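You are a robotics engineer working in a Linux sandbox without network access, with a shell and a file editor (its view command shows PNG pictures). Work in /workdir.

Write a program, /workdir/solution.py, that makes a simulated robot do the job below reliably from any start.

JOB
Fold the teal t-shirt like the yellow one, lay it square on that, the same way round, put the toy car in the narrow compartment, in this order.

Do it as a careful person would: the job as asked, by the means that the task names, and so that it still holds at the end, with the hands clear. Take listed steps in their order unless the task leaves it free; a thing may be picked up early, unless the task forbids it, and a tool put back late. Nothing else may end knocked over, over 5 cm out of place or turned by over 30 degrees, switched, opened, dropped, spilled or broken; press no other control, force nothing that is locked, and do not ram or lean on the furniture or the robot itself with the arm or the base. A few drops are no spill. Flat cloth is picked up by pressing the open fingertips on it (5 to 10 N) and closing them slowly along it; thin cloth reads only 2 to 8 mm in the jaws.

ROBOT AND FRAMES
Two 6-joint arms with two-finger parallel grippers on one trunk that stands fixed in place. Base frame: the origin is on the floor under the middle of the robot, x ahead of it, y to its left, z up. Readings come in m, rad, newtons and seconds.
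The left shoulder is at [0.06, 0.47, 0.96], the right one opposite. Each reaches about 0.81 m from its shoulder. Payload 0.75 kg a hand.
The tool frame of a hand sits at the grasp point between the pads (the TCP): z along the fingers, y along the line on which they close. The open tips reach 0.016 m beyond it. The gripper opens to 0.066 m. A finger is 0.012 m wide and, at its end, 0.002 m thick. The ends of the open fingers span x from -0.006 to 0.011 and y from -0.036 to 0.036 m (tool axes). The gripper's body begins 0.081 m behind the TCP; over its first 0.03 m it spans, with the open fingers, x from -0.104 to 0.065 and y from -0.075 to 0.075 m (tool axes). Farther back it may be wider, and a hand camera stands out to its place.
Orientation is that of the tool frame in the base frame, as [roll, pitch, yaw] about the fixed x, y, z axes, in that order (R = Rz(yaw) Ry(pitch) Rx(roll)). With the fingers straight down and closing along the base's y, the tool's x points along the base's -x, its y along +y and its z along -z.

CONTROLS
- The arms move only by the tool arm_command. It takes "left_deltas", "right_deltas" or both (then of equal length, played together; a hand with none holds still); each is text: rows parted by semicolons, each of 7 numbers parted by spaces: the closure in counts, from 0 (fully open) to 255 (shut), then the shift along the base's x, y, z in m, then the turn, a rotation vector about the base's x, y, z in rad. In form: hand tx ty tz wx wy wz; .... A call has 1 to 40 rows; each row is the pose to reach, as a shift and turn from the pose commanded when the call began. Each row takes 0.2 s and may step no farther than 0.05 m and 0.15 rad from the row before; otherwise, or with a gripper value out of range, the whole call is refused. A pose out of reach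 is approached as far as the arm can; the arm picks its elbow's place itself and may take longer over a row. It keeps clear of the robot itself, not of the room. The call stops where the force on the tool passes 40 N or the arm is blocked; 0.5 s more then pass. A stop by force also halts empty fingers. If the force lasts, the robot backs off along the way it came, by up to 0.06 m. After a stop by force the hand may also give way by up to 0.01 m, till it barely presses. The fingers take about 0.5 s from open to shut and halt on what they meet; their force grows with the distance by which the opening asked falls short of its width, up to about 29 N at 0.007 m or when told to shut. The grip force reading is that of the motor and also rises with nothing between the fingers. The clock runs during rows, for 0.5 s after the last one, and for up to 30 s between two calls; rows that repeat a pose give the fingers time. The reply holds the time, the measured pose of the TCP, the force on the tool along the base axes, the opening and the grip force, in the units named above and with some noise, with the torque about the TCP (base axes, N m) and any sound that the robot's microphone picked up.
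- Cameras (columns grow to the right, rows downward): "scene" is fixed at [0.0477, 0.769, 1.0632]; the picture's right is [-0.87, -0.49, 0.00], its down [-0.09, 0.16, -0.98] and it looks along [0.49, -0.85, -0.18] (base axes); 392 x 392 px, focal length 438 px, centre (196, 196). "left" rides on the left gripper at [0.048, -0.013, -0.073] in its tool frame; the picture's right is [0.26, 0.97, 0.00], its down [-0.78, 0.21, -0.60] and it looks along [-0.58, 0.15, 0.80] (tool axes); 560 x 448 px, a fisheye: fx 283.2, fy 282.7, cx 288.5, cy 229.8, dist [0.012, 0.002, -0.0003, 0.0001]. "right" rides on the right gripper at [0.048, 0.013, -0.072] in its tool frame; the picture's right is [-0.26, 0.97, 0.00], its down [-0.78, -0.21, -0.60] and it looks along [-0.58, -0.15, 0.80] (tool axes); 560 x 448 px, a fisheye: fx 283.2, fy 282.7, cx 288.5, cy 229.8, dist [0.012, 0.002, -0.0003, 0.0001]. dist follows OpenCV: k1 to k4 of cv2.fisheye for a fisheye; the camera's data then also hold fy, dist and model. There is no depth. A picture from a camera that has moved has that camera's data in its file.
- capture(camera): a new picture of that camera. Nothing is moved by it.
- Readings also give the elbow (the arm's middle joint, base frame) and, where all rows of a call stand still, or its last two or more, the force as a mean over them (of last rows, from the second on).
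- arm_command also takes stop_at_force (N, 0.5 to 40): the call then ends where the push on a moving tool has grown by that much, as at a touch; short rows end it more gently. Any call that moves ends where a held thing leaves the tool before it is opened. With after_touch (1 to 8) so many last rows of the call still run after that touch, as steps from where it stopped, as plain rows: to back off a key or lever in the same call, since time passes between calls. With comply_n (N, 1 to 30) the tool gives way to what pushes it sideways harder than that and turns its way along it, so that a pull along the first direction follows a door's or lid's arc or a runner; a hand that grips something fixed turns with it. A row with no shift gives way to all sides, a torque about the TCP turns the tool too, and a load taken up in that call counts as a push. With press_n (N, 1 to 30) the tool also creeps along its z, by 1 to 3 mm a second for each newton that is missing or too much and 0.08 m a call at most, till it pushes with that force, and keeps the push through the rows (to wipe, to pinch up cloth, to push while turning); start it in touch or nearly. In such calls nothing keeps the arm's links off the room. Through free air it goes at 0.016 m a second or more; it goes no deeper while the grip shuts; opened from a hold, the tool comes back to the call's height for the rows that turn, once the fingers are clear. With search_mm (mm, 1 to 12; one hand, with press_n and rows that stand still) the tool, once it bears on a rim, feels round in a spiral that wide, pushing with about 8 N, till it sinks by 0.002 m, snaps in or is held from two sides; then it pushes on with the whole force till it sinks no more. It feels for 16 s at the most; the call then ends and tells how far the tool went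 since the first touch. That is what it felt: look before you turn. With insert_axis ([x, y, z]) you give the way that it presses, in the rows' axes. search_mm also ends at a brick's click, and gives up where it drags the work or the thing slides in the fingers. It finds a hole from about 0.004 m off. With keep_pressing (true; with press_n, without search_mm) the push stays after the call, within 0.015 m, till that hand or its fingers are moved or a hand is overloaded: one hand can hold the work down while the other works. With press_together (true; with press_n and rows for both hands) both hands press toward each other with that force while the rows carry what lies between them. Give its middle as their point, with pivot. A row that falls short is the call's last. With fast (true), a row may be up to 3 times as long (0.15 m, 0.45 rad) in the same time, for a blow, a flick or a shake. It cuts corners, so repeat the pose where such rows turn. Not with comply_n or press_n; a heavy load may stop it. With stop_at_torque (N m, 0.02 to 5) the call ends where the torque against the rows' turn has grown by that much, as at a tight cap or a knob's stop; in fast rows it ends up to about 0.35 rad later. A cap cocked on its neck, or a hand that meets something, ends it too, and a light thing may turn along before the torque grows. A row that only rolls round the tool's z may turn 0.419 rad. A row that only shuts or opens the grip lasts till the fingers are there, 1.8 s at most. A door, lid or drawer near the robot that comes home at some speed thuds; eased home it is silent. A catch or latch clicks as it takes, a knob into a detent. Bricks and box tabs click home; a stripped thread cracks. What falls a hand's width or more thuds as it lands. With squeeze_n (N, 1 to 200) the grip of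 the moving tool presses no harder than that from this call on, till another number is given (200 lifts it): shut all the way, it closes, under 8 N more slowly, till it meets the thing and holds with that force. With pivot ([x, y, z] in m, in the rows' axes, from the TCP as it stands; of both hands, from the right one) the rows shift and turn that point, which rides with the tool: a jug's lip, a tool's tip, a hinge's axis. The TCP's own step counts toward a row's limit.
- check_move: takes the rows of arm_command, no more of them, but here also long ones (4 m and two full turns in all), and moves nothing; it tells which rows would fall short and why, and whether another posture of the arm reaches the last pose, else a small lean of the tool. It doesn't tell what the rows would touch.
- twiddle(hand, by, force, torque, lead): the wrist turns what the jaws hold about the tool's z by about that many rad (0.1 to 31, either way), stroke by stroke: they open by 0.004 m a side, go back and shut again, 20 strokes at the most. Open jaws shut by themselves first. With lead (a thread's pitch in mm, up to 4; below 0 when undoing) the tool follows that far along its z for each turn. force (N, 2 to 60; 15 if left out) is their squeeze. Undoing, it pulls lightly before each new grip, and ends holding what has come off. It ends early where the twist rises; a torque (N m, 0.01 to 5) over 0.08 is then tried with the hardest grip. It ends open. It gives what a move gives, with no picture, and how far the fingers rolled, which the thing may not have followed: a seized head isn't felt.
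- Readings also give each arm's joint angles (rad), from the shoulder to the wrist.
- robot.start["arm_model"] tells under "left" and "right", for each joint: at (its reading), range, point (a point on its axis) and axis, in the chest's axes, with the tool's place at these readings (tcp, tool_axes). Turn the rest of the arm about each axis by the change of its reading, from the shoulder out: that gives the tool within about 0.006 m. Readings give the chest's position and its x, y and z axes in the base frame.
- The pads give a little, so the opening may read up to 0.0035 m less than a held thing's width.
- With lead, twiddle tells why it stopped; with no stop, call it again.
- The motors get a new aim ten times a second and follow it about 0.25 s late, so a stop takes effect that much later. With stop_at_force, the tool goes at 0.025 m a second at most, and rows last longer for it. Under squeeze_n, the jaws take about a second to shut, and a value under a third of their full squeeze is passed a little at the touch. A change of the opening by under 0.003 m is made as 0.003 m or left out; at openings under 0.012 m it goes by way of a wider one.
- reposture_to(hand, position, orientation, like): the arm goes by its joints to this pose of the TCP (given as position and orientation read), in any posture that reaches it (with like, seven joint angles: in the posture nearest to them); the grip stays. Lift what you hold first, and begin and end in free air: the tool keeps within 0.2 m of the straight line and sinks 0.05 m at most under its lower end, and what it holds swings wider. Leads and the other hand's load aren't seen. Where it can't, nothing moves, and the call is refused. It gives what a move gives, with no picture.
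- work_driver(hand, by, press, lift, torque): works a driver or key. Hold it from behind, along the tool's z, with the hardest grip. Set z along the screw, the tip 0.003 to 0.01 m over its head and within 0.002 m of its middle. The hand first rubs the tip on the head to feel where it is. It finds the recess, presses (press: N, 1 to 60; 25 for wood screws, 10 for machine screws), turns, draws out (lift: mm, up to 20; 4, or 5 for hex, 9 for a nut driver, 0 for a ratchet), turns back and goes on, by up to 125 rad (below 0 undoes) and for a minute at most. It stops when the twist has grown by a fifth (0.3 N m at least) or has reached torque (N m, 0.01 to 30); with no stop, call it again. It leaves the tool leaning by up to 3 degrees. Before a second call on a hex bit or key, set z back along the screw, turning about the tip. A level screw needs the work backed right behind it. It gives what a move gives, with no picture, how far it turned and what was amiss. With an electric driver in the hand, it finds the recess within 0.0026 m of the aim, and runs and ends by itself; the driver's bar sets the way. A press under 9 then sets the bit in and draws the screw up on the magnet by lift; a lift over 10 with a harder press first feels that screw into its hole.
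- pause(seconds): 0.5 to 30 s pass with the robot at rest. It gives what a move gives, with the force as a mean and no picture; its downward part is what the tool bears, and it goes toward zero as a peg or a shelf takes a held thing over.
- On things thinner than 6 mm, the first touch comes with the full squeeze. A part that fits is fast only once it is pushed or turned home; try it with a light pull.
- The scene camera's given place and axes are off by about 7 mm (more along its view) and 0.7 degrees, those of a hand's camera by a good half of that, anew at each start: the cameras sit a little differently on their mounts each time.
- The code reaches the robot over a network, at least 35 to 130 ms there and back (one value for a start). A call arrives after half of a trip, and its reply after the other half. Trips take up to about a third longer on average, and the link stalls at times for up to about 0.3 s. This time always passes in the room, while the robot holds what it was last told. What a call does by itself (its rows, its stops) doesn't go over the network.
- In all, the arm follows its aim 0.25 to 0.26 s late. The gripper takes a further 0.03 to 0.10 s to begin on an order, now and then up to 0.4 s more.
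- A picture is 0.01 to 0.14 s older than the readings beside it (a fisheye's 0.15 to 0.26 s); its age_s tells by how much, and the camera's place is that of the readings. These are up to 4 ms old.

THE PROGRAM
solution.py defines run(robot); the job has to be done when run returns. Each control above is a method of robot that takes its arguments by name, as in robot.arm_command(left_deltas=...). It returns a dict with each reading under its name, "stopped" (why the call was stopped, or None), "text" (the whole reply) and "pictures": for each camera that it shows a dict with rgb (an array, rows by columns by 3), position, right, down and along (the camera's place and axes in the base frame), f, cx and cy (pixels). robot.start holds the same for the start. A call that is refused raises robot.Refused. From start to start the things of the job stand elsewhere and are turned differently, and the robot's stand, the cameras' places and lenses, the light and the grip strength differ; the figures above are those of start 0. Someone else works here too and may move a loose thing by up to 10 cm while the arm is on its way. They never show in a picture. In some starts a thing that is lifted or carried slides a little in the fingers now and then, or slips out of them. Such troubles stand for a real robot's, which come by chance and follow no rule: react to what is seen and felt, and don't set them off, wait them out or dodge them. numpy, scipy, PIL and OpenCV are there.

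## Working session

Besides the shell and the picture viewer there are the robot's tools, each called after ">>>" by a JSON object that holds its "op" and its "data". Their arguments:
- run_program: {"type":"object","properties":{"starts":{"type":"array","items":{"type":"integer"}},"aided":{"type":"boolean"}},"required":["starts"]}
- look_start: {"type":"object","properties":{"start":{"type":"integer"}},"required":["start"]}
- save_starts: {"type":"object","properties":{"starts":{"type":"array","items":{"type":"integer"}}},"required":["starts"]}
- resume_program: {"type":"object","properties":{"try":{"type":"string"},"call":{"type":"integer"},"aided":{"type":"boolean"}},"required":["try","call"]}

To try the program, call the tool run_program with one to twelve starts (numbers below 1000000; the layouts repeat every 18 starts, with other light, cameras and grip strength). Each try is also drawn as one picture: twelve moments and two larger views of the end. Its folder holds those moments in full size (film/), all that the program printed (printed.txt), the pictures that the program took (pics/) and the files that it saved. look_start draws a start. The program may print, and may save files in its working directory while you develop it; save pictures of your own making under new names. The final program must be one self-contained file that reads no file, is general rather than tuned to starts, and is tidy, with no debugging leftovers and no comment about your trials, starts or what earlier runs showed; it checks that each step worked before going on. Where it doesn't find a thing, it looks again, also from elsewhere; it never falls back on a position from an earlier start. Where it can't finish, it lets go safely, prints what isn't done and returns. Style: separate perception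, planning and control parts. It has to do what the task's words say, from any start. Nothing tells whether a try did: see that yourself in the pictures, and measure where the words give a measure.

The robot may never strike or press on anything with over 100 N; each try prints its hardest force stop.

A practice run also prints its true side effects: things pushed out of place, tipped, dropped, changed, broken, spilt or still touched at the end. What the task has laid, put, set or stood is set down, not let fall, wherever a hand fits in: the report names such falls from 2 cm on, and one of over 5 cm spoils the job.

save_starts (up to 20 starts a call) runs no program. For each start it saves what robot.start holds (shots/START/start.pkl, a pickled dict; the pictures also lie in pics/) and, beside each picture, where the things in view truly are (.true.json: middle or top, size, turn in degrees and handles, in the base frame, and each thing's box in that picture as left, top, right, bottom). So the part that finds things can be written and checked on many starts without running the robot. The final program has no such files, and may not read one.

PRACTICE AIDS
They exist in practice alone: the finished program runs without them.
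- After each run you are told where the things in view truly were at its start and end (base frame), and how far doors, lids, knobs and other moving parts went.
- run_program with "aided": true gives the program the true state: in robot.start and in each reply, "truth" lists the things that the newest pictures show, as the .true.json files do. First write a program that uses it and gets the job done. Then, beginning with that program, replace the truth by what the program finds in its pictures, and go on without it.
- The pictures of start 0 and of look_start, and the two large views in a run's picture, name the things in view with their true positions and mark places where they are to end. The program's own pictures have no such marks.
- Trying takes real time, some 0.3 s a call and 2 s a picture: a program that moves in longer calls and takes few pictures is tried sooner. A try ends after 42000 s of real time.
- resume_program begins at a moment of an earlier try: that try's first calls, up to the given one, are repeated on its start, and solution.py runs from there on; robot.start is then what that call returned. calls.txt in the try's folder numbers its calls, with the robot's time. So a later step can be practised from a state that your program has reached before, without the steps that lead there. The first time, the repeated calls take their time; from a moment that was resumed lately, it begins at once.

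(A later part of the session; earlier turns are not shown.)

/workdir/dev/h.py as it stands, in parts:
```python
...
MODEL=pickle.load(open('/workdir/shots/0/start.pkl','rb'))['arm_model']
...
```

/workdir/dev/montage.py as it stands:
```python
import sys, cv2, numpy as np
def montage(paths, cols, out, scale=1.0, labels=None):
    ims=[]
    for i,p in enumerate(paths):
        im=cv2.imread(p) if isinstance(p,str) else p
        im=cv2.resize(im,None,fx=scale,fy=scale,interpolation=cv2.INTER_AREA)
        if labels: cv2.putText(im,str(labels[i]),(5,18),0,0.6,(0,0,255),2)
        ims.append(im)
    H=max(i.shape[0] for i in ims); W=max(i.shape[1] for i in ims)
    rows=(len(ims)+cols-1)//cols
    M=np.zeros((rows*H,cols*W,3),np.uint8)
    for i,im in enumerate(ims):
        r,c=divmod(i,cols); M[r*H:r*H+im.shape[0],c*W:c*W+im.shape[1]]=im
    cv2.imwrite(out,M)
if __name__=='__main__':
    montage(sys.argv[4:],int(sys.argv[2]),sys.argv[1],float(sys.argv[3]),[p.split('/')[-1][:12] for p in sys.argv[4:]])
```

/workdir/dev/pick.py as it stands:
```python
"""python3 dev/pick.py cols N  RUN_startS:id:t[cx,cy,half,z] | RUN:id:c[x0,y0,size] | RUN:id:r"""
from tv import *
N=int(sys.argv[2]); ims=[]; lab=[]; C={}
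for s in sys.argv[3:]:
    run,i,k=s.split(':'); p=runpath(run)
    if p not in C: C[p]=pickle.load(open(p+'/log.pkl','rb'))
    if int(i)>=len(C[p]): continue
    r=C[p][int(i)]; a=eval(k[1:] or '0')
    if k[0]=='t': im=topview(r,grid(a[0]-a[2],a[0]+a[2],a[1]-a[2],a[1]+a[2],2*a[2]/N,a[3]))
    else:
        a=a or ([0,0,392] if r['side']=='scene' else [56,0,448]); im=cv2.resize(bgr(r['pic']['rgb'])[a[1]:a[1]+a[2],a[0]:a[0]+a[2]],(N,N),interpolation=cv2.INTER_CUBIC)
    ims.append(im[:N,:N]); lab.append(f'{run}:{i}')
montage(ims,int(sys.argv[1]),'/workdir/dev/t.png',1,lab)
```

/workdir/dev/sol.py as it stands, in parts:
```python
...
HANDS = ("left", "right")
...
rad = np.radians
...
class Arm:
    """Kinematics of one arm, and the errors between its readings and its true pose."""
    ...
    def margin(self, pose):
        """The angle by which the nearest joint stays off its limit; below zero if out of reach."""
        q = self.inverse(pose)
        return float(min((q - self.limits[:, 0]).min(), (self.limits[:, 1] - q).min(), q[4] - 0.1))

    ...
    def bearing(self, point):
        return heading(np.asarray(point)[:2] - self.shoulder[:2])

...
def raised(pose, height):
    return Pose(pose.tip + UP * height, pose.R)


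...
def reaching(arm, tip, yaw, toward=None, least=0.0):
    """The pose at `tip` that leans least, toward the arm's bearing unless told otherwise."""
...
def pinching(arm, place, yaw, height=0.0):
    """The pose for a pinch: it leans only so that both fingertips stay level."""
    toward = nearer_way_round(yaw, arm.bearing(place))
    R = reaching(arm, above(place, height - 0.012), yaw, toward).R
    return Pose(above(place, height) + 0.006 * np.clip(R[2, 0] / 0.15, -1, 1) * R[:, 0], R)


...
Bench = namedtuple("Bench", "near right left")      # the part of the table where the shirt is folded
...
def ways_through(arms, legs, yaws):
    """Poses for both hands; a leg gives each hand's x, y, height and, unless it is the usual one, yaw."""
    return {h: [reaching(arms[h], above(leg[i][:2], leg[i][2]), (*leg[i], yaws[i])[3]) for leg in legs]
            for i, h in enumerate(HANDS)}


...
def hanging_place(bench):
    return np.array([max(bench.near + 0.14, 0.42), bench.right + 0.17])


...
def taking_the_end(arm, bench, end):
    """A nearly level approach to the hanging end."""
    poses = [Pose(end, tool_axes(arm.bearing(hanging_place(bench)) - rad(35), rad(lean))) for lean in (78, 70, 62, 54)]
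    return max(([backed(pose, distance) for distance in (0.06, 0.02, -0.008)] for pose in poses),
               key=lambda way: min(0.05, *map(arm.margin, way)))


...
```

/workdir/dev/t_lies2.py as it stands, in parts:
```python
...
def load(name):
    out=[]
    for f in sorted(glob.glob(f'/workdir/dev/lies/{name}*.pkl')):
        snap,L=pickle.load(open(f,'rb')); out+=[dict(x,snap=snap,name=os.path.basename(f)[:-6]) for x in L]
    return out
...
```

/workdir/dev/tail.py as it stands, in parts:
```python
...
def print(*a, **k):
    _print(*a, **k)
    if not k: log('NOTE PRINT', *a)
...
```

View /workdir/dev/t.png

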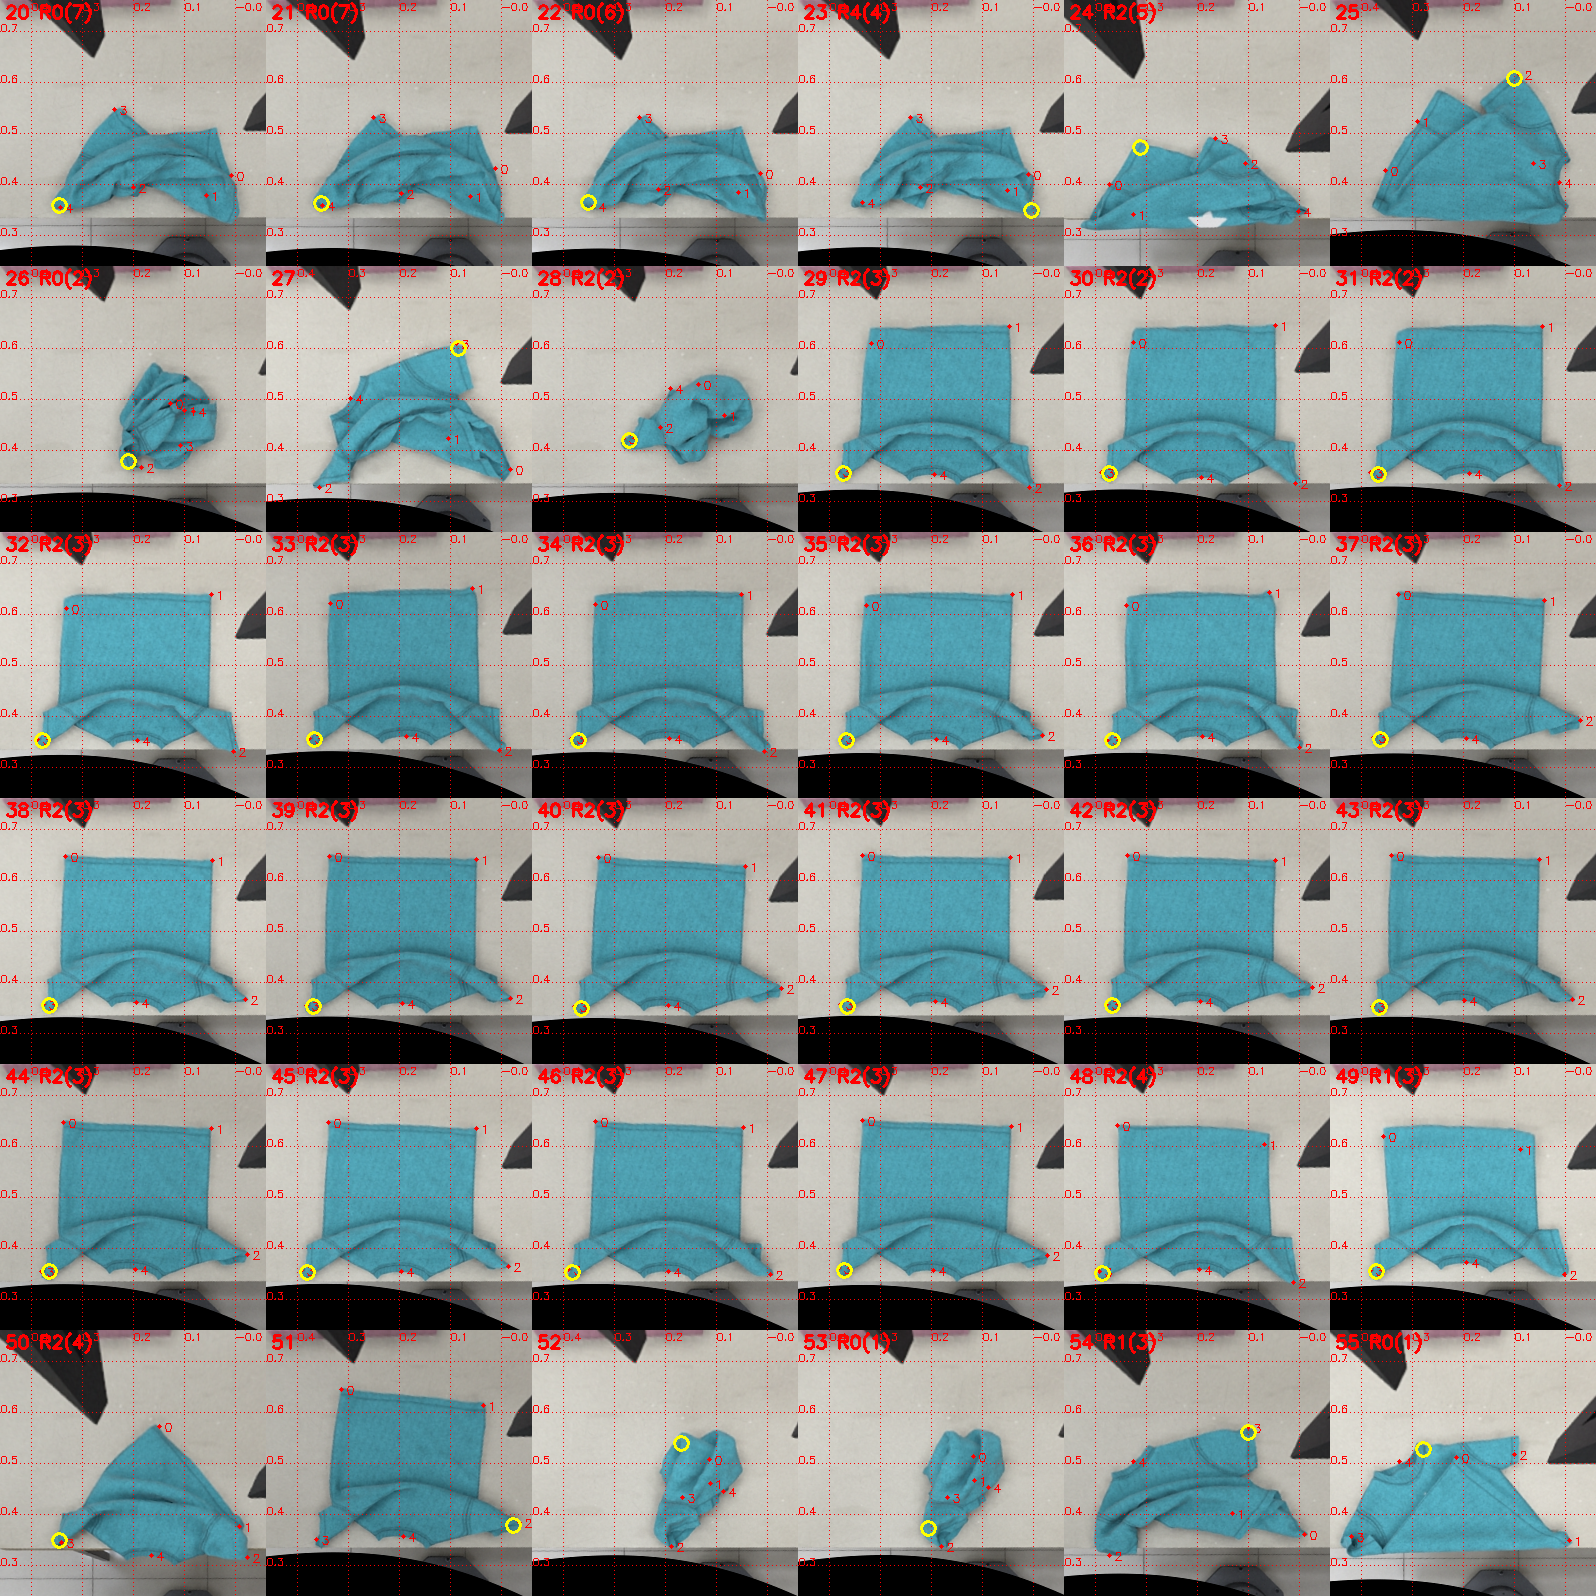

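```bash
cd /workdir/dev; cat > t_b.py <<'EOF'
from h import *
B={}
for p in sorted(glob.glob('/workdir/runs/0[345]*/snaps.pkl')):
    s=int(os.path.dirname(p).split('start')[-1]); x=pickle.load(open(p,'rb'))[-1]; b=x['job'].get('bench')
    if b: B[s%18]=(s,np.round(b[2],3))
for k in sorted(B): print(k,*B[k])
pickle.dump(B,open('benches.pkl','wb'))
EOF
python3 t_b.py; awk '/STEP spread/{n++} n==56' ../runs/055_start58/log.txt | cut -c1-230 | sed -n 18,60p
```

```text
0 36 [ 0.332 -0.05   0.47 ]
1 37 [ 0.334 -0.05   0.466]
2 56 [ 0.284 -0.05   0.52 ]
3 39 [ 0.236 -0.05   0.47 ]
4 58 [ 0.334 -0.05   0.469]
5 41 [ 0.236 -0.05   0.569]
6 60 [ 0.234 -0.05   0.369]
7 61 [ 0.282 -0.05   0.417]
8 44 [ 0.333 -0.05   0.472]
9 63 [ 0.278 -0.05   0.417]
10 64 [ 0.334 -0.05   0.569]
11 65 [ 0.384 -0.05   0.424]
12 48 [ 0.232 -0.05   0.47 ]
13 67 [ 0.332 -0.05   0.471]
14 68 [ 0.23  -0.05   0.471]
15 69 [ 0.237 -0.05   0.468]
16 70 [ 0.234 -0.05   0.568]
17 71 [ 0.28 -0.07  0.32]
NOTE fit_pattern [0.674 0.376] 122 fit=0.94
NOTE fit_pattern [0.236 0.102] -57 fit=0.87
NOTE corner_to_lift (array([0.535, 0.289]), 62)
  #2493 t=4010.1 (16286s) spread right tip=[ 0.505  -0.0888  0.9668] e=[-0.3 -1.5 -3.3] eR=[-0.8  0.  -0.3] w=0.0658 m=0.56 F=[-15.2, -7.0, 1.4]
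  #2494 t=4013.3 (16288s) pinch left tip=[0.5256 0.2858 0.7627] e=[ 0.7  2.4 -2.3] eR=[ 0.2 -0.1  0.2] w=0.0299 m=0.48 F=[5.1, -1.6, 4.1]
  #2495 t=4014.4 (16293s) move left tip=[0.5252 0.2807 0.742 ] e=[ 3.  -1.1  3.4] eR=[-0.1 -0.5  0. ] w=0.0297 m=0.43 F=[6.6, -1.8, 11.1]
  #2496 t=4016.6 (16308s) _logged_set left tip=[0.5259 0.278  0.742 ] e=[ 3.6 -3.7  3.4] eR=[-0.3 -0.9  0.1] w=0.0032 m=0.43 F=[8.6, -3.8, 10.9]
NOTE SHUT {'left': (0.0032, [0.526, 0.278, 0.742])}
  #2497 t=4021.7 (16339s) move left tip=[0.4736 0.1194 1.3351] e=[-0.7 -0.6 -4.9] eR=[0.4 0.7 0.4] w=0.003 m=0.26 F=[-8.8, 9.7, -13.7]
  shot 537 right [[0.481, 0.133, 0.927], [0.448, 0.084, 0.97], [0.527, 0.102, 1.173], [0.534, 0.12, 1.072]] [0.499, 0.113, 1.308] 1.359
  #2500 t=4026.8 (16359s) move right tip=[0.2993 0.044  0.967 ] e=[-1.   0.4 -3. ] eR=[0.  0.3 0.2] w=0.0658 m=0.27 F=[-1.2, -14.3, 0.4]
  shot 538 right [[0.478, 0.127, 0.927], [0.446, 0.081, 0.97], [0.527, 0.102, 1.173], [0.531, 0.118, 1.072]] [0.498, 0.113, 1.308] 1.359
NOTE hanging_ends ([[0.476, 0.119, 0.939]], array([0.473, 0.119, 1.335]))
  #2503 t=4030.2 (16372s) move right tip=[0.4821 0.1192 0.9291] e=[-0.8 -2.8 -5.5] eR=[-0.5  0.3 -0.3] w=0.0547 m=0.24 F=[-9.1, -19.0, 3.5]
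  #2504 t=4031.9 (16380s) _logged_set right tip=[0.4841 0.1228 0.9302] e=[ 1.2  0.7 -4.2] eR=[ 0.4  0.3 -0. ] w=0.0018 m=0.24 F=[0.6, 3.1, 3.6]
NOTE SHUT {'right': (0.0018, [0.484, 0.123, 0.93])}
  #2505 t=4039.6 (16440s) move left tip=[0.3506 0.3758 0.7622] e=[ 1.4 -3.2  2.2] eR=[-0.2 -0.1  0.5] w=0.0032 m=0.24 F=[4.2, -1.6, 4.2]
  #2505 t=4039.6 (16440s) move right tip=[ 0.3468 -0.0023  0.7544] e=[-2.4 -2.3 -5.6] eR=[-0.4  0.6 -0.2] w=0.0014 m=0.21 F=[12.2, 20.5, -5.6]
  #2506 t=4040.7 (16448s) _logged_set left tip=[0.3491 0.3762 0.7601] e=[-0.1 -2.8  0.1] eR=[-0.3  0.   0.1] w=0.0301 m=0.46 F=[1.8, -0.4, 3.6]
  #2507 t=4042.1 (16457s) move left tip=[0.348  0.3777 0.8567] e=[-1.2 -1.4 -3.3] eR=[0.  0.7 0.2] w=0.0301 m=0.55 F=[-2.1, -0.7, -9.2]
  #2508 t=4045.1 (16471s) views_of left tip=[0.4182 0.1385 1.1006] e=[ 1.  -0.5 -3.8] eR=[ 0.2 -0.1  0.2] w=0.066 m=0.25 F=[-18.2, 17.2, -17.1]
  shot 539 left [[0.345, -0.003, 0.753], [0.282, 0.032, 0.527], [0.386, -0.01, 0.313], [0.316, 0.038, 0.452]] [0.302, 0.029, 0.37] 0.764
NOTE find_shirt None
  #2511 t=4048.2 (16485s) views_of left tip=[0.4367 0.1718 1.0983] e=[ 0.3 -0.8 -2.7] eR=[-0.  -0.   0.1] w=0.066 m=0.15 F=[-17.6, 13.4, -12.5]
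  shot 540 left [[0.345, -0.003, 0.753], [0.282, 0.032, 0.526], [0.382, -0.023, 0.313], [0.317, 0.035, 0.452]] [0.301, 0.027, 0.37] 0.764
NOTE find_shirt None
  #2514 t=4052.2 (16503s) views_of left tip=[0.4431 0.1299 1.1061] e=[ 1.1 -2.4 -6.6] eR=[0.3 0.6 0.1] w=0.066 m=0.18 F=[22.0, -18.3, 14.6]
  shot 541 left [[0.345, -0.003, 0.753], [0.282, 0.032, 0.526], [0.381, -0.022, 0.313], [0.317, 0.036, 0.452]] [0.301, 0.027, 0.37] 0.764
NOTE find_shirt None
  #2517 t=4055.6 (16519s) views_of left tip=[0.5031 0.251  1.1023] e=[ 1.4 -0.  -5.7] eR=[0.3 0.5 0.2] w=0.066 m=0.36 F=[14.6, -7.8, 4.8]
  shot 542 left [[0.345, -0.003, 0.753], [0.282, 0.032, 0.526], [0.381, -0.022, 0.313], [0.317, 0.036, 0.452]] [0.301, 0.027, 0.37] 0.764
NOTE find_shirt None
  #2520 t=4058.4 (16532s) views_of left tip=[0.3546 0.1587 1.0954] e=[ 0.5 -0.1 -5.6] eR=[0.3 0.2 0.2] w=0.066 m=0.34 F=[14.6, -15.6, 10.0]
  shot 543 left [[0.345, -0.003, 0.753], [0.282, 0.032, 0.526], [0.381, -0.022, 0.313], [0.317, 0.036, 0.452]] [0.301, 0.027, 0.37] 0.764
NOTE find_shirt None
NOTE PRINT Trouble in spread: the teal shirt is not seen
  #2523 t=4060.6 (16542s) _logged_set left tip=[0.3522 0.1589 1.0952] e=[-1.9  0.1 -5.8] eR=[0.4 0.4 0.1] w=0.04 m=0.34 F=[4.4, -2.5, -1.6]
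  #2524 t=4062.0 (16548s) move left tip=[0.351  0.1589 1.1989] e=[-3.1  0.1 -2.1] eR=[ 0.1  0.3 -0.1] w=0.04 m=0.18 F=[-14.0, 14.7, -20.2]
  #2525 t=4062.8 (16550s) move right tip=[ 0.3532 -0.0008  0.7568] e=[-1.1 -0.8 -3.2] eR=[ 0.1  0.3 -0.1] w=0.0014 m=0.29 F=[-11.8, -17.3, 2.0]
  #2526 t=4065.5 (16562s) _logged_set right tip=[ 0.3542 -0.0012  0.7566] e=[-0.  -1.2 -3.4] eR=[-0.1  0.1  0. ] w=0.0403 m=0.29 F=[-7.6, -12.1, 2.9]
  #2527 t=4067.2 (16569s) move right tip=[0.3557 0.0006 0.8926] e=[ 1.5  0.6 -7.4] eR=[-0.3  0.4  0.1] w=0.0403 m=0.33 F=[0.8, 1.7, -6.4]
```

```bash
cd /workdir/dev; cat > t_m.py <<'EOF'
from h import *
arms={h:Arm(MODEL[h],np.array([0,0,0.96])) for h in HANDS}
L,R=arms['left'],arms['right']
for x in (0.35,0.375,0.40,0.425):
  for y in (0.0,-0.03):
    span=0.42
    legs=[((x + ahead, y + span - 0.02, height), (x + ahead, y, height)) for ahead, height in ((0.23, 0.335), (0.275, 0.305), (0.195, 0.215), (0.035, 0.06), (0.0, 0.02))]
    w=ways_through(arms, legs, rad([-45, 60]))
    P=pinching(L,np.array([x+0.258,y+0.21]),rad(13)); Q=pinching(L,np.array([x+0.27,y+0.075]),rad(-36)); Q2=pinching(L,np.array([x+0.265,y+0.105]),rad(-36))
    print(x,y,[round(R.margin(p),2) for p in w['right']],[round(L.margin(p),2) for p in w['left']],'shoulder',round(L.margin(raised(P,-0.012)),2),round(np.degrees(np.arccos(-P.R[2,2]))),'sleeve',round(L.margin(raised(Q,-0.015)),2),round(L.margin(raised(Q2,-0.015)),2),round(np.degrees(np.arccos(-Q2.R[2,2]))))
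for near in (0.236,0.334,0.384):
    bench=Bench(near,-0.05,0.47); place=hanging_place(bench)
    for d_ in ((0,0),(0,-0.05),(0,-0.1),(-0.05,-0.1),(-0.05,-0.14),(0.05,-0.12)):
        p=place+d_; P=reaching(L,np.append(p,1.34),L.bearing(place),least=rad(60)); print(near,d_,round(L.margin(P),2),round(np.degrees(np.arccos(-P.R[2,2]))),end=' | ')
    print()
    for dx in (-0.07,0,0.07):
        print('   ',dx,[round(min(map(R.margin,taking_the_end(R,bench,np.append(place+[dx,dy],0.9)))),2) for dy in np.arange(-0.1,0.09,0.02)])
EOF
python3 t_m.py; python3 pick.py 3 520 '055_start65:20:t[0.5,0.2,0.26,0.745]' '055_start58:20:t[0.5,0.2,0.26,0.745]' '055_start71:20:t[0.45,0.15,0.26,0.745]'
```

```text
0.35 0.0 [0.19, 0.2, 0.26, 0.27, 0.29] [0.16, 0.28, 0.72, 0.64, 0.45] shoulder 0.15 14 sleeve 0.14 0.14 30
0.35 -0.03 [0.26, 0.29, 0.21, 0.38, 0.39] [0.22, 0.2, 0.71, 0.65, 0.47] shoulder 0.14 20 sleeve 0.09 0.14 38
0.375 0.0 [0.25, 0.19, 0.21, 0.18, 0.24] [0.16, 0.29, 0.64, 0.68, 0.5] shoulder 0.15 24 sleeve 0.09 0.13 40
0.375 -0.03 [0.2, 0.18, 0.29, 0.31, 0.34] [0.23, 0.22, 0.62, 0.69, 0.51] shoulder 0.15 36 sleeve 0.02 0.09 44
0.4 0.0 [0.27, 0.23, 0.27, 0.18, 0.16] [0.17, 0.3, 0.49, 0.72, 0.54] shoulder 0.15 40 sleeve 0.0 0.08 46
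0.4 -0.03 [0.25, 0.27, 0.22, 0.23, 0.28] [0.25, 0.23, 0.44, 0.74, 0.56] shoulder 0.09 46 sleeve -0.1 0.02 48
0.425 0.0 [0.25, 0.16, 0.17, 0.17, 0.16] [0.2, 0.16, 0.27, 0.77, 0.59] shoulder 0.08 48 sleeve -0.14 -0.01 48
0.425 -0.03 [0.25, 0.18, 0.27, 0.17, 0.21] [0.28, 0.24, 0.19, 0.78, 0.61] shoulder 0.0 48 sleeve -0.18 -0.1 48
0.236 (0, 0) 0.48 60 | 0.236 (0, -0.05) 0.3 62 | 0.236 (0, -0.1) 0.28 68 | 0.236 (-0.05, -0.1) 0.21 62 | 0.236 (-0.05, -0.14) 0.24 68 | 0.236 (0.05, -0.12) 0.21 76 | 
    -0.07 [0.56, 0.55, 0.51, 0.46, 0.41, 0.35, 0.29, 0.21, 0.12, -0.02]
    0 [0.55, 0.5, 0.46, 0.41, 0.35, 0.29, 0.22, 0.13, 0.01, -0.1]
    0.07 [0.47, 0.43, 0.38, 0.32, 0.26, 0.19, 0.09, -0.05, -0.1, -0.1]
0.334 (0, 0) 0.26 62 | 0.334 (0, -0.05) 0.29 68 | 0.334 (0, -0.1) 0.24 74 | 0.334 (-0.05, -0.1) 0.25 68 | 0.334 (-0.05, -0.14) 0.26 74 | 0.334 (0.05, -0.12) 0.16 84 | 
    -0.07 [0.54, 0.49, 0.45, 0.39, 0.34, 0.27, 0.2, 0.1, -0.05, -0.1]
    0 [0.47, 0.42, 0.37, 0.32, 0.25, 0.18, 0.08, -0.1, -0.1, -0.1]
    0.07 [0.37, 0.32, 0.26, 0.19, 0.11, -0.02, -0.1, -0.1, -0.1, -0.1]
0.384 (0, 0) 0.22 68 | 0.384 (0, -0.05) 0.23 74 | 0.384 (0, -0.1) 0.26 82 | 0.384 (-0.05, -0.1) 0.24 74 | 0.384 (-0.05, -0.14) 0.21 80 | 0.384 (0.05, -0.12) 0.18 96 | 
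    -0.07 [0.47, 0.42, 0.37, 0.31, 0.25, 0.17, 0.07, -0.1, -0.1, -0.1]
    0 [0.38, 0.33, 0.27, 0.2, 0.12, -0.0, -0.1, -0.1, -0.1, -0.1]
    0.07 [0.25, 0.18, 0.1, -0.02, -0.1, -0.1, -0.1, -0.1, -0.1, -0.1]
```

View /workdir/dev/t.png

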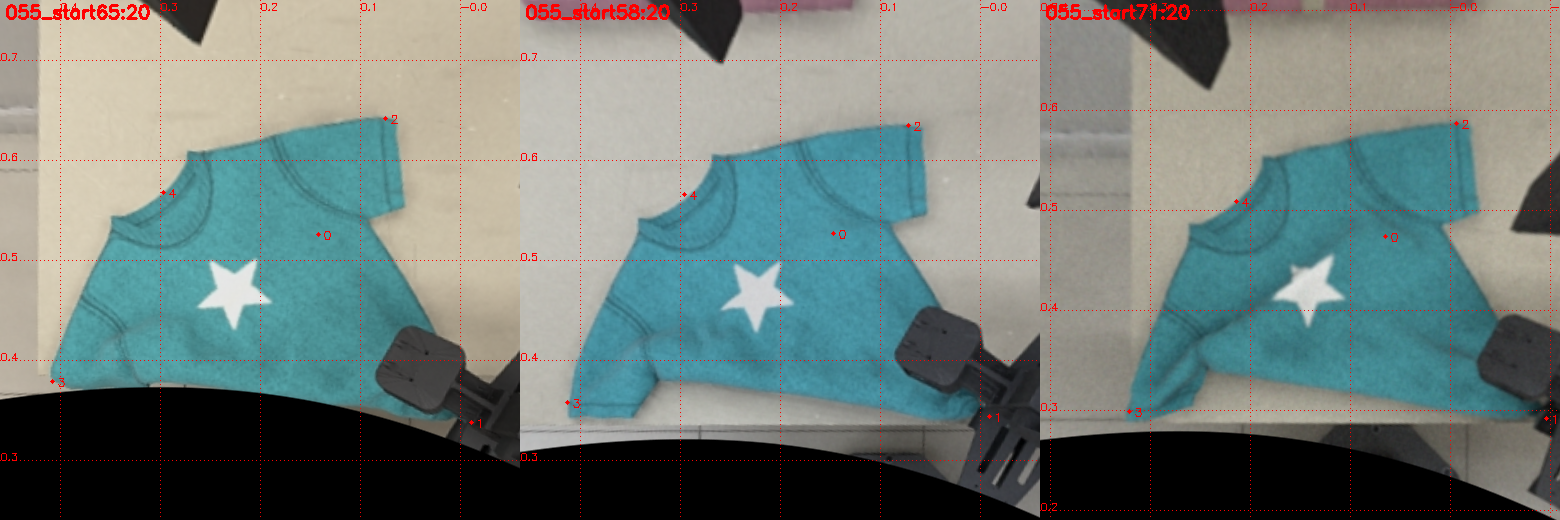

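```bash
cd /workdir; for r in runs/055_*; do echo "== $r"; awk '/STEP spread/{n++} n==1' $r/log.txt | awk '/STEP fold_side/{exit} {print}' | awk '/hanging_ends/{f=1} f' | grep -A4 -E "SHUT \{'left" | grep -vE "_logged_set (right)" | cut -c1-190 | head -4; awk '/hanging_ends/{f=1} f' $r/log.txt | grep -m1 fit_pattern; done; grep -m2 -i "left the tool" runs/055_start58/log.txt runs/055_start65/log.txt
```

```text
== runs/055_start56
NOTE SHUT {'left': (0.0037, [0.553, 0.213, 0.742])}
  #64 t=123.3 (814s) move left tip=[0.3246 0.2985 0.7571] e=[ 1.  -2.4 -0.9] eR=[-0.2 -0.3  0.3] w=0.0026 m=0.18 F=[4.0, -1.9, 5.1]
  #64 t=123.3 (814s) move right tip=[ 0.2927 -0.0401  0.7594] e=[-1.  -2.1 -5.6] eR=[-0.5  0.3 -0.5] w=0.0022 m=0.17 F=[8.5, 13.7, -6.6]
  #65 t=125.3 (846s) move right tip=[ 0.3544 -0.0381  0.7534] e=[-1.2 -0.1 -3.6] eR=[-0.2  0.3 -0. ] w=0.0022 m=0.39 F=[-9.3, -11.5, 4.0]
NOTE fit_pattern [0.232 0.071] -50 fit=1.00
== runs/055_start58
NOTE SHUT {'left': (0.0025, [0.608, 0.21, 0.744])}
NOTE STOP 119.2 stopped in row 26 (left hand): the held thing left the tool; the commanded pose is now the measured one
  #63 t=119.2 (719s) move left tip=[0.7837 0.2928 1.0918] e=[0. 0. 0.] eR=[0. 0. 0.] w=0.0 m=0.19 F=[-16.0, 4.3, -7.2]
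  #63 t=119.2 (719s) move right tip=[ 0.6941 -0.037   1.0607] e=[0. 0. 0.] eR=[0. 0. 0.] w=0.0023 m=0.15 F=[-2.5, -2.1, -0.3]
NOTE fit_pattern [0.28  0.067] -51 fit=1.00
== runs/055_start60
NOTE SHUT {'left': (0.0025, [0.521, 0.165, 0.744])}
  #72 t=140.3 (966s) move left tip=[0.2896 0.292  0.7598] e=[-0.4 -1.1  1.8] eR=[ 0.  -0.   0.8] w=0.0023 m=0.24 F=[2.7, -2.1, 5.6]
  #72 t=140.3 (966s) move right tip=[ 0.26   -0.0396  0.7594] e=[-0.  -1.6 -5.6] eR=[-0.6  0.4 -0. ] w=0.0023 m=0.16 F=[4.3, 8.8, 0.3]
  #73 t=142.3 (990s) move right tip=[ 0.3204 -0.0387  0.7541] e=[-1.6 -0.7 -2.9] eR=[-0.2  0.2 -0.2] w=0.0023 m=0.45 F=[-9.1, -15.1, 4.3]
NOTE fit_pattern [0.198 0.025] -51 fit=1.00
== runs/055_start61
NOTE SHUT {'left': (0.003, [0.549, 0.206, 0.74])}
  #64 t=122.4 (780s) move left tip=[0.3229 0.2956 0.7602] e=[ 0.4 -0.9  2.2] eR=[-0.1  0.   0.2] w=0.0023 m=0.18 F=[3.9, -1.5, 5.1]
  #64 t=122.4 (780s) move right tip=[ 0.2929 -0.038   0.7595] e=[ 0.4 -0.  -5.5] eR=[-0.2  0.4  0.1] w=0.0027 m=0.15 F=[9.2, 15.6, -5.5]
  #65 t=124.5 (810s) move right tip=[ 0.3546 -0.038   0.7548] e=[ 0.1  0.  -2.2] eR=[0.2 0.1 0. ] w=0.0027 m=0.40 F=[-10.8, -12.9, 3.0]
NOTE fit_pattern [0.23 0.06] -50 fit=1.00
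== runs/055_start63
NOTE SHUT {'left': (0.0032, [0.549, 0.21, 0.74])}
  #64 t=120.2 (739s) move left tip=[0.318  0.2967 0.7591] e=[ 0.5 -2.6  1.1] eR=[-0.2 -0.2  0.5] w=0.0029 m=0.17 F=[3.7, -1.4, 5.4]
  #64 t=120.2 (739s) move right tip=[ 0.2844 -0.0402  0.7593] e=[-3.2 -2.2 -5.7] eR=[-0.7  0.3 -0.1] w=0.0022 m=0.18 F=[8.3, 16.7, -5.6]
  #65 t=122.2 (776s) move right tip=[ 0.349  -0.0397  0.7534] e=[-0.6 -1.7 -3.6] eR=[ 0.   0.3 -0.1] w=0.0022 m=0.40 F=[-11.0, -15.2, 4.4]
NOTE fit_pattern [0.226 0.068] -51 fit=1.00
== runs/055_start64
NOTE SHUT {'left': (0.0026, [0.603, 0.211, 0.743])}
  #93 t=166.3 (833s) move left tip=[0.3744 0.3001 0.7548] e=[ 0.6 -1.4 -3.2] eR=[0.1 0.1 0.5] w=0.0022 m=0.17 F=[3.8, -1.3, 0.8]
  #93 t=166.3 (833s) move right tip=[ 0.3419 -0.039   0.7583] e=[-1.9 -1.  -6.7] eR=[-0.5  0.2  0. ] w=0.0022 m=0.18 F=[13.3, 18.5, -7.0]
  #94 t=168.5 (865s) move right tip=[ 0.4076 -0.0367  0.7546] e=[ 1.7  1.3 -2.4] eR=[0.2 0.1 0. ] w=0.0022 m=0.28 F=[-1.7, -2.0, 3.0]
NOTE fit_pattern [0.273 0.073] -52 fit=1.00
== runs/055_start65
NOTE SHUT {'left': (0.003, [0.613, 0.216, 0.742])}
  #64 t=126.0 (842s) move left tip=[0.4238 0.3108 0.7534] e=[-0.   1.6 -4.6] eR=[ 0.   0.5 -0. ] w=0.0024 m=0.16 F=[12.8, -4.9, -6.6]
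  #64 t=126.0 (842s) move right tip=[ 0.3916 -0.0379  0.7601] e=[-2.3  0.1 -4.9] eR=[-0.2  0.4 -0.2] w=0.0022 m=0.10 F=[14.4, 18.9, -5.8]
  #65 t=128.0 (872s) move right tip=[ 0.455  -0.0372  0.7545] e=[-0.8  0.8 -2.5] eR=[ 0.1  0.2 -0.1] w=0.0022 m=0.17 F=[-3.2, -2.3, 5.1]
NOTE fit_pattern [0.285 0.07 ] -50 fit=1.00
== runs/055_start67
NOTE SHUT {'left': (0.0027, [0.609, 0.202, 0.745])}
  #93 t=168.2 (875s) move left tip=[0.3706 0.3027 0.7546] e=[-1.3 -0.4 -3.4] eR=[0.  0.2 0.6] w=0.0023 m=0.16 F=[4.9, -1.6, 0.8]
  #93 t=168.2 (875s) move right tip=[ 0.3396 -0.0394  0.7592] e=[-2.3 -1.4 -5.8] eR=[-0.4  0.4 -0.2] w=0.0023 m=0.16 F=[11.9, 17.0, -5.9]
  #94 t=170.3 (905s) move right tip=[ 0.4033 -0.0378  0.7542] e=[-0.7  0.2 -2.8] eR=[ 0.2  0.3 -0.2] w=0.0023 m=0.29 F=[-14.3, -15.7, 3.5]
NOTE fit_pattern [0.282 0.058] -50 fit=0.98
== runs/055_start68
NOTE SHUT {'left': (0.0028, [0.521, 0.207, 0.741])}
  #64 t=119.3 (704s) move left tip=[0.2926 0.2928 0.7587] e=[ 2.6 -0.9  0.7] eR=[ 0.  -0.   0.2] w=0.0024 m=0.25 F=[1.7, -1.4, 5.3]
  #64 t=119.3 (704s) move right tip=[ 0.26   -0.0381  0.7617] e=[ 0.  -0.1 -3.3] eR=[-0.2  0.2 -0.4] w=0.0021 m=0.17 F=[3.4, 6.1, 1.1]
  #65 t=121.3 (741s) move right tip=[ 0.3223 -0.0387  0.7552] e=[ 0.3 -0.7 -1.8] eR=[-0.   0.1 -0.1] w=0.0021 m=0.45 F=[-8.0, -11.8, 5.0]
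NOTE fit_pattern [0.198 0.074] -52 fit=1.00
== runs/055_start69
NOTE SHUT {'left': (0.0047, [0.527, 0.208, 0.743])}
  #93 t=158.1 (881s) move left tip=[0.2924 0.3037 0.7594] e=[2.4 1.2 1.4] eR=[ 0.1 -0.1  0.3] w=0.0022 m=0.16 F=[3.1, -2.3, 5.3]
  #93 t=158.1 (881s) move right tip=[ 0.2583 -0.0383  0.7602] e=[-1.7 -0.3 -4.8] eR=[-0.4  0.3 -0.2] w=0.0025 m=0.16 F=[2.9, 6.1, 1.1]
  #94 t=160.1 (917s) move right tip=[ 0.322  -0.0372  0.7551] e=[-0.   0.8 -1.9] eR=[0.1 0.2 0.2] w=0.0025 m=0.45 F=[-8.9, -13.3, 4.6]
NOTE fit_pattern [0.202 0.073] -51 fit=1.00
== runs/055_start70
NOTE SHUT {'left': (0.0024, [0.52, 0.205, 0.738])}
  #106 t=176.2 (848s) move left tip=[0.2909 0.2929 0.758 ] e=[ 0.9 -0.8 -0. ] eR=[-0.1 -0.1  0.3] w=0.0024 m=0.25 F=[2.5, -1.4, 6.2]
  #106 t=176.2 (848s) move right tip=[ 0.2578 -0.0396  0.759 ] e=[-2.2 -1.6 -6. ] eR=[-0.6  0.2 -0.5] w=0.0021 m=0.16 F=[4.5, 8.0, 0.0]
  #107 t=178.2 (876s) move right tip=[ 0.3215 -0.0384  0.7549] e=[-0.5 -0.4 -2.1] eR=[ 0.2  0.4 -0.2] w=0.0021 m=0.45 F=[-8.4, -13.2, 4.4]
NOTE fit_pattern [0.2   0.061] -50 fit=1.00
== runs/055_start71
NOTE SHUT {'left': (0.0023, [0.559, 0.131, 0.744])}
  #64 t=125.8 (719s) move left tip=[0.3217 0.2912 0.7594] e=[ 1.4 -2.2  1.4] eR=[-0.2 -0.2  0.3] w=0.002 m=0.16 F=[2.4, -1.1, 5.8]
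  #64 t=125.8 (719s) move right tip=[ 0.2887 -0.0592  0.7609] e=[-1.6 -1.3 -4.1] eR=[-0.5  0.4 -0.2] w=0.0017 m=0.22 F=[6.1, 10.9, -3.0]
  #65 t=127.8 (753s) move right tip=[ 0.3523 -0.0576  0.7555] e=[-0.1  0.4 -1.5] eR=[ 0.2  0.2 -0.2] w=0.0017 m=0.45 F=[-9.3, -11.0, 5.4]
NOTE fit_pattern [ 0.234 -0.024] -49 fit=0.95
runs/055_start58/log.txt:NOTE STOP 119.2 stopped in row 26 (left hand): the held thing left the tool; the commanded pose is now the measured one
runs/055_start58/log.txt:NOTE STOP 3837.5 stopped in row 8 (left hand): the held thing left the tool; the commanded pose is now the measured one
runs/055_start65/log.txt:NOTE STOP 256.3 stopped in row 4 (right hand): the held thing left the tool; the commanded pose is now the measured one
```

```bash
cd /workdir; for f in runs/*/log.txt; do awk -v f=$f '/NOTE STEP|NOTE MARK/{s=$3} /left the tool/{print f, s, substr($0,1,150)}' $f; done | cut -c1-220; grep -B6 -A3 "left the tool" runs/055_start65/log.txt | cut -c1-170
```

```text
runs/009_start0/log.txt    t=85.4 (44s) left p=[0.4811 0.3781 0.7773] e=[11.1  8.1  2.3] eR=[0.9 1.5 0.7] w=0.0 gf=22.6 F=[ 3.6 -0.7  1. ] stopped in row 22 (left hand): the h
runs/009_start0/log.txt    t=85.4 (44s) right p=[ 0.4916 -0.0509  0.7936] e=[ 21.6 -10.9  18.6] eR=[ 1.9 -3.7 -1. ] w=0.0019 gf=12.7 F=[-14.1 -13.8   0. ] stopped in row 22 (l
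runs/047_start3/log.txt fold_side NOTE STOP 174.3 stopped in row 5 (right hand): the held thing left the tool; the commanded pose is now the measured one
runs/048_start3/log.txt make_way NOTE STOP 69.2 stopped in row 5 (right hand): the held thing left the tool; the commanded pose is now the measured one
runs/048_start3/log.txt make_way NOTE STOP 87.8 stopped in row 5 (right hand): the held thing left the tool; the commanded pose is now the measured one
runs/052_start21/log.txt lay_on_pile NOTE STOP 290.3 stopped in row 3 (right hand): the held thing left the tool; the commanded pose is now the measured one
runs/052_start28/log.txt fold_side NOTE STOP 190.5 stopped in row 4 (left hand): the held thing left the tool; the commanded pose is now the measured one
runs/055_start58/log.txt spread NOTE STOP 119.2 stopped in row 26 (left hand): the held thing left the tool; the commanded pose is now the measured one
runs/055_start58/log.txt spread NOTE STOP 3837.5 stopped in row 8 (left hand): the held thing left the tool; the commanded pose is now the measured one
runs/055_start65/log.txt lay_on_pile NOTE STOP 256.3 stopped in row 4 (right hand): the held thing left the tool; the commanded pose is now the measured one
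  shot 32 right [[0.549, 0.165, 0.752], [0.563, 0.103, 0.754], [0.53, 0.128, 0.745], [0.47, 0.129, 0.759]] [0.581, 0.105, 0.743] 0.785
NOTE find_car c=[ 0.442 -0.379] yaw=107 size=[0.074 0.041]
  #129 t=251.6 (1497s) move right tip=[ 0.442  -0.3784  0.7997] e=[-0.3  0.2 -0.3] eR=[ 0.3 -0.1 -0.1] w=0.056 m=0.74 F=[2.7, 1.9, 4.4]
  #130 t=252.8 (1498s) move right tip=[ 0.4422 -0.3795  0.7545] e=[-0.5 -0.7 -0.8] eR=[-0.1  0.1 -0. ] w=0.056 m=0.62 F=[3.6, 0.2, 4.4]
  #131 t=254.3 (1499s) _logged_set right tip=[ 0.4426 -0.3795  0.754 ] e=[-0.1 -0.7 -1.4] eR=[ 0.1 -0.1 -0.1] w=0.0398 m=0.62 F=[-0.7, -0.6, 5.5]
NOTE SHUT {'right': (0.0398, [0.443, -0.38, 0.754])}
NOTE STOP 256.3 stopped in row 4 (right hand): the held thing left the tool; the commanded pose is now the measured one
  #132 t=256.3 (1501s) move right tip=[ 0.4423 -0.4247  0.7669] e=[0. 0. 0.] eR=[0. 0. 0.] w=0.0268 m=0.65 F=[1.1, 0.1, 0.5]
NOTE PRINT Trouble in lay_on_pile: the right hand lost its hold
  #133 t=257.3 (1502s) _logged_set left tip=[0.3315 0.4173 1.0459] e=[ 1.5 -2.7 -4.1] eR=[0.2 0.3 0. ] w=0.0406 m=0.63 F=[0.6, -0.5, -1.5]
```

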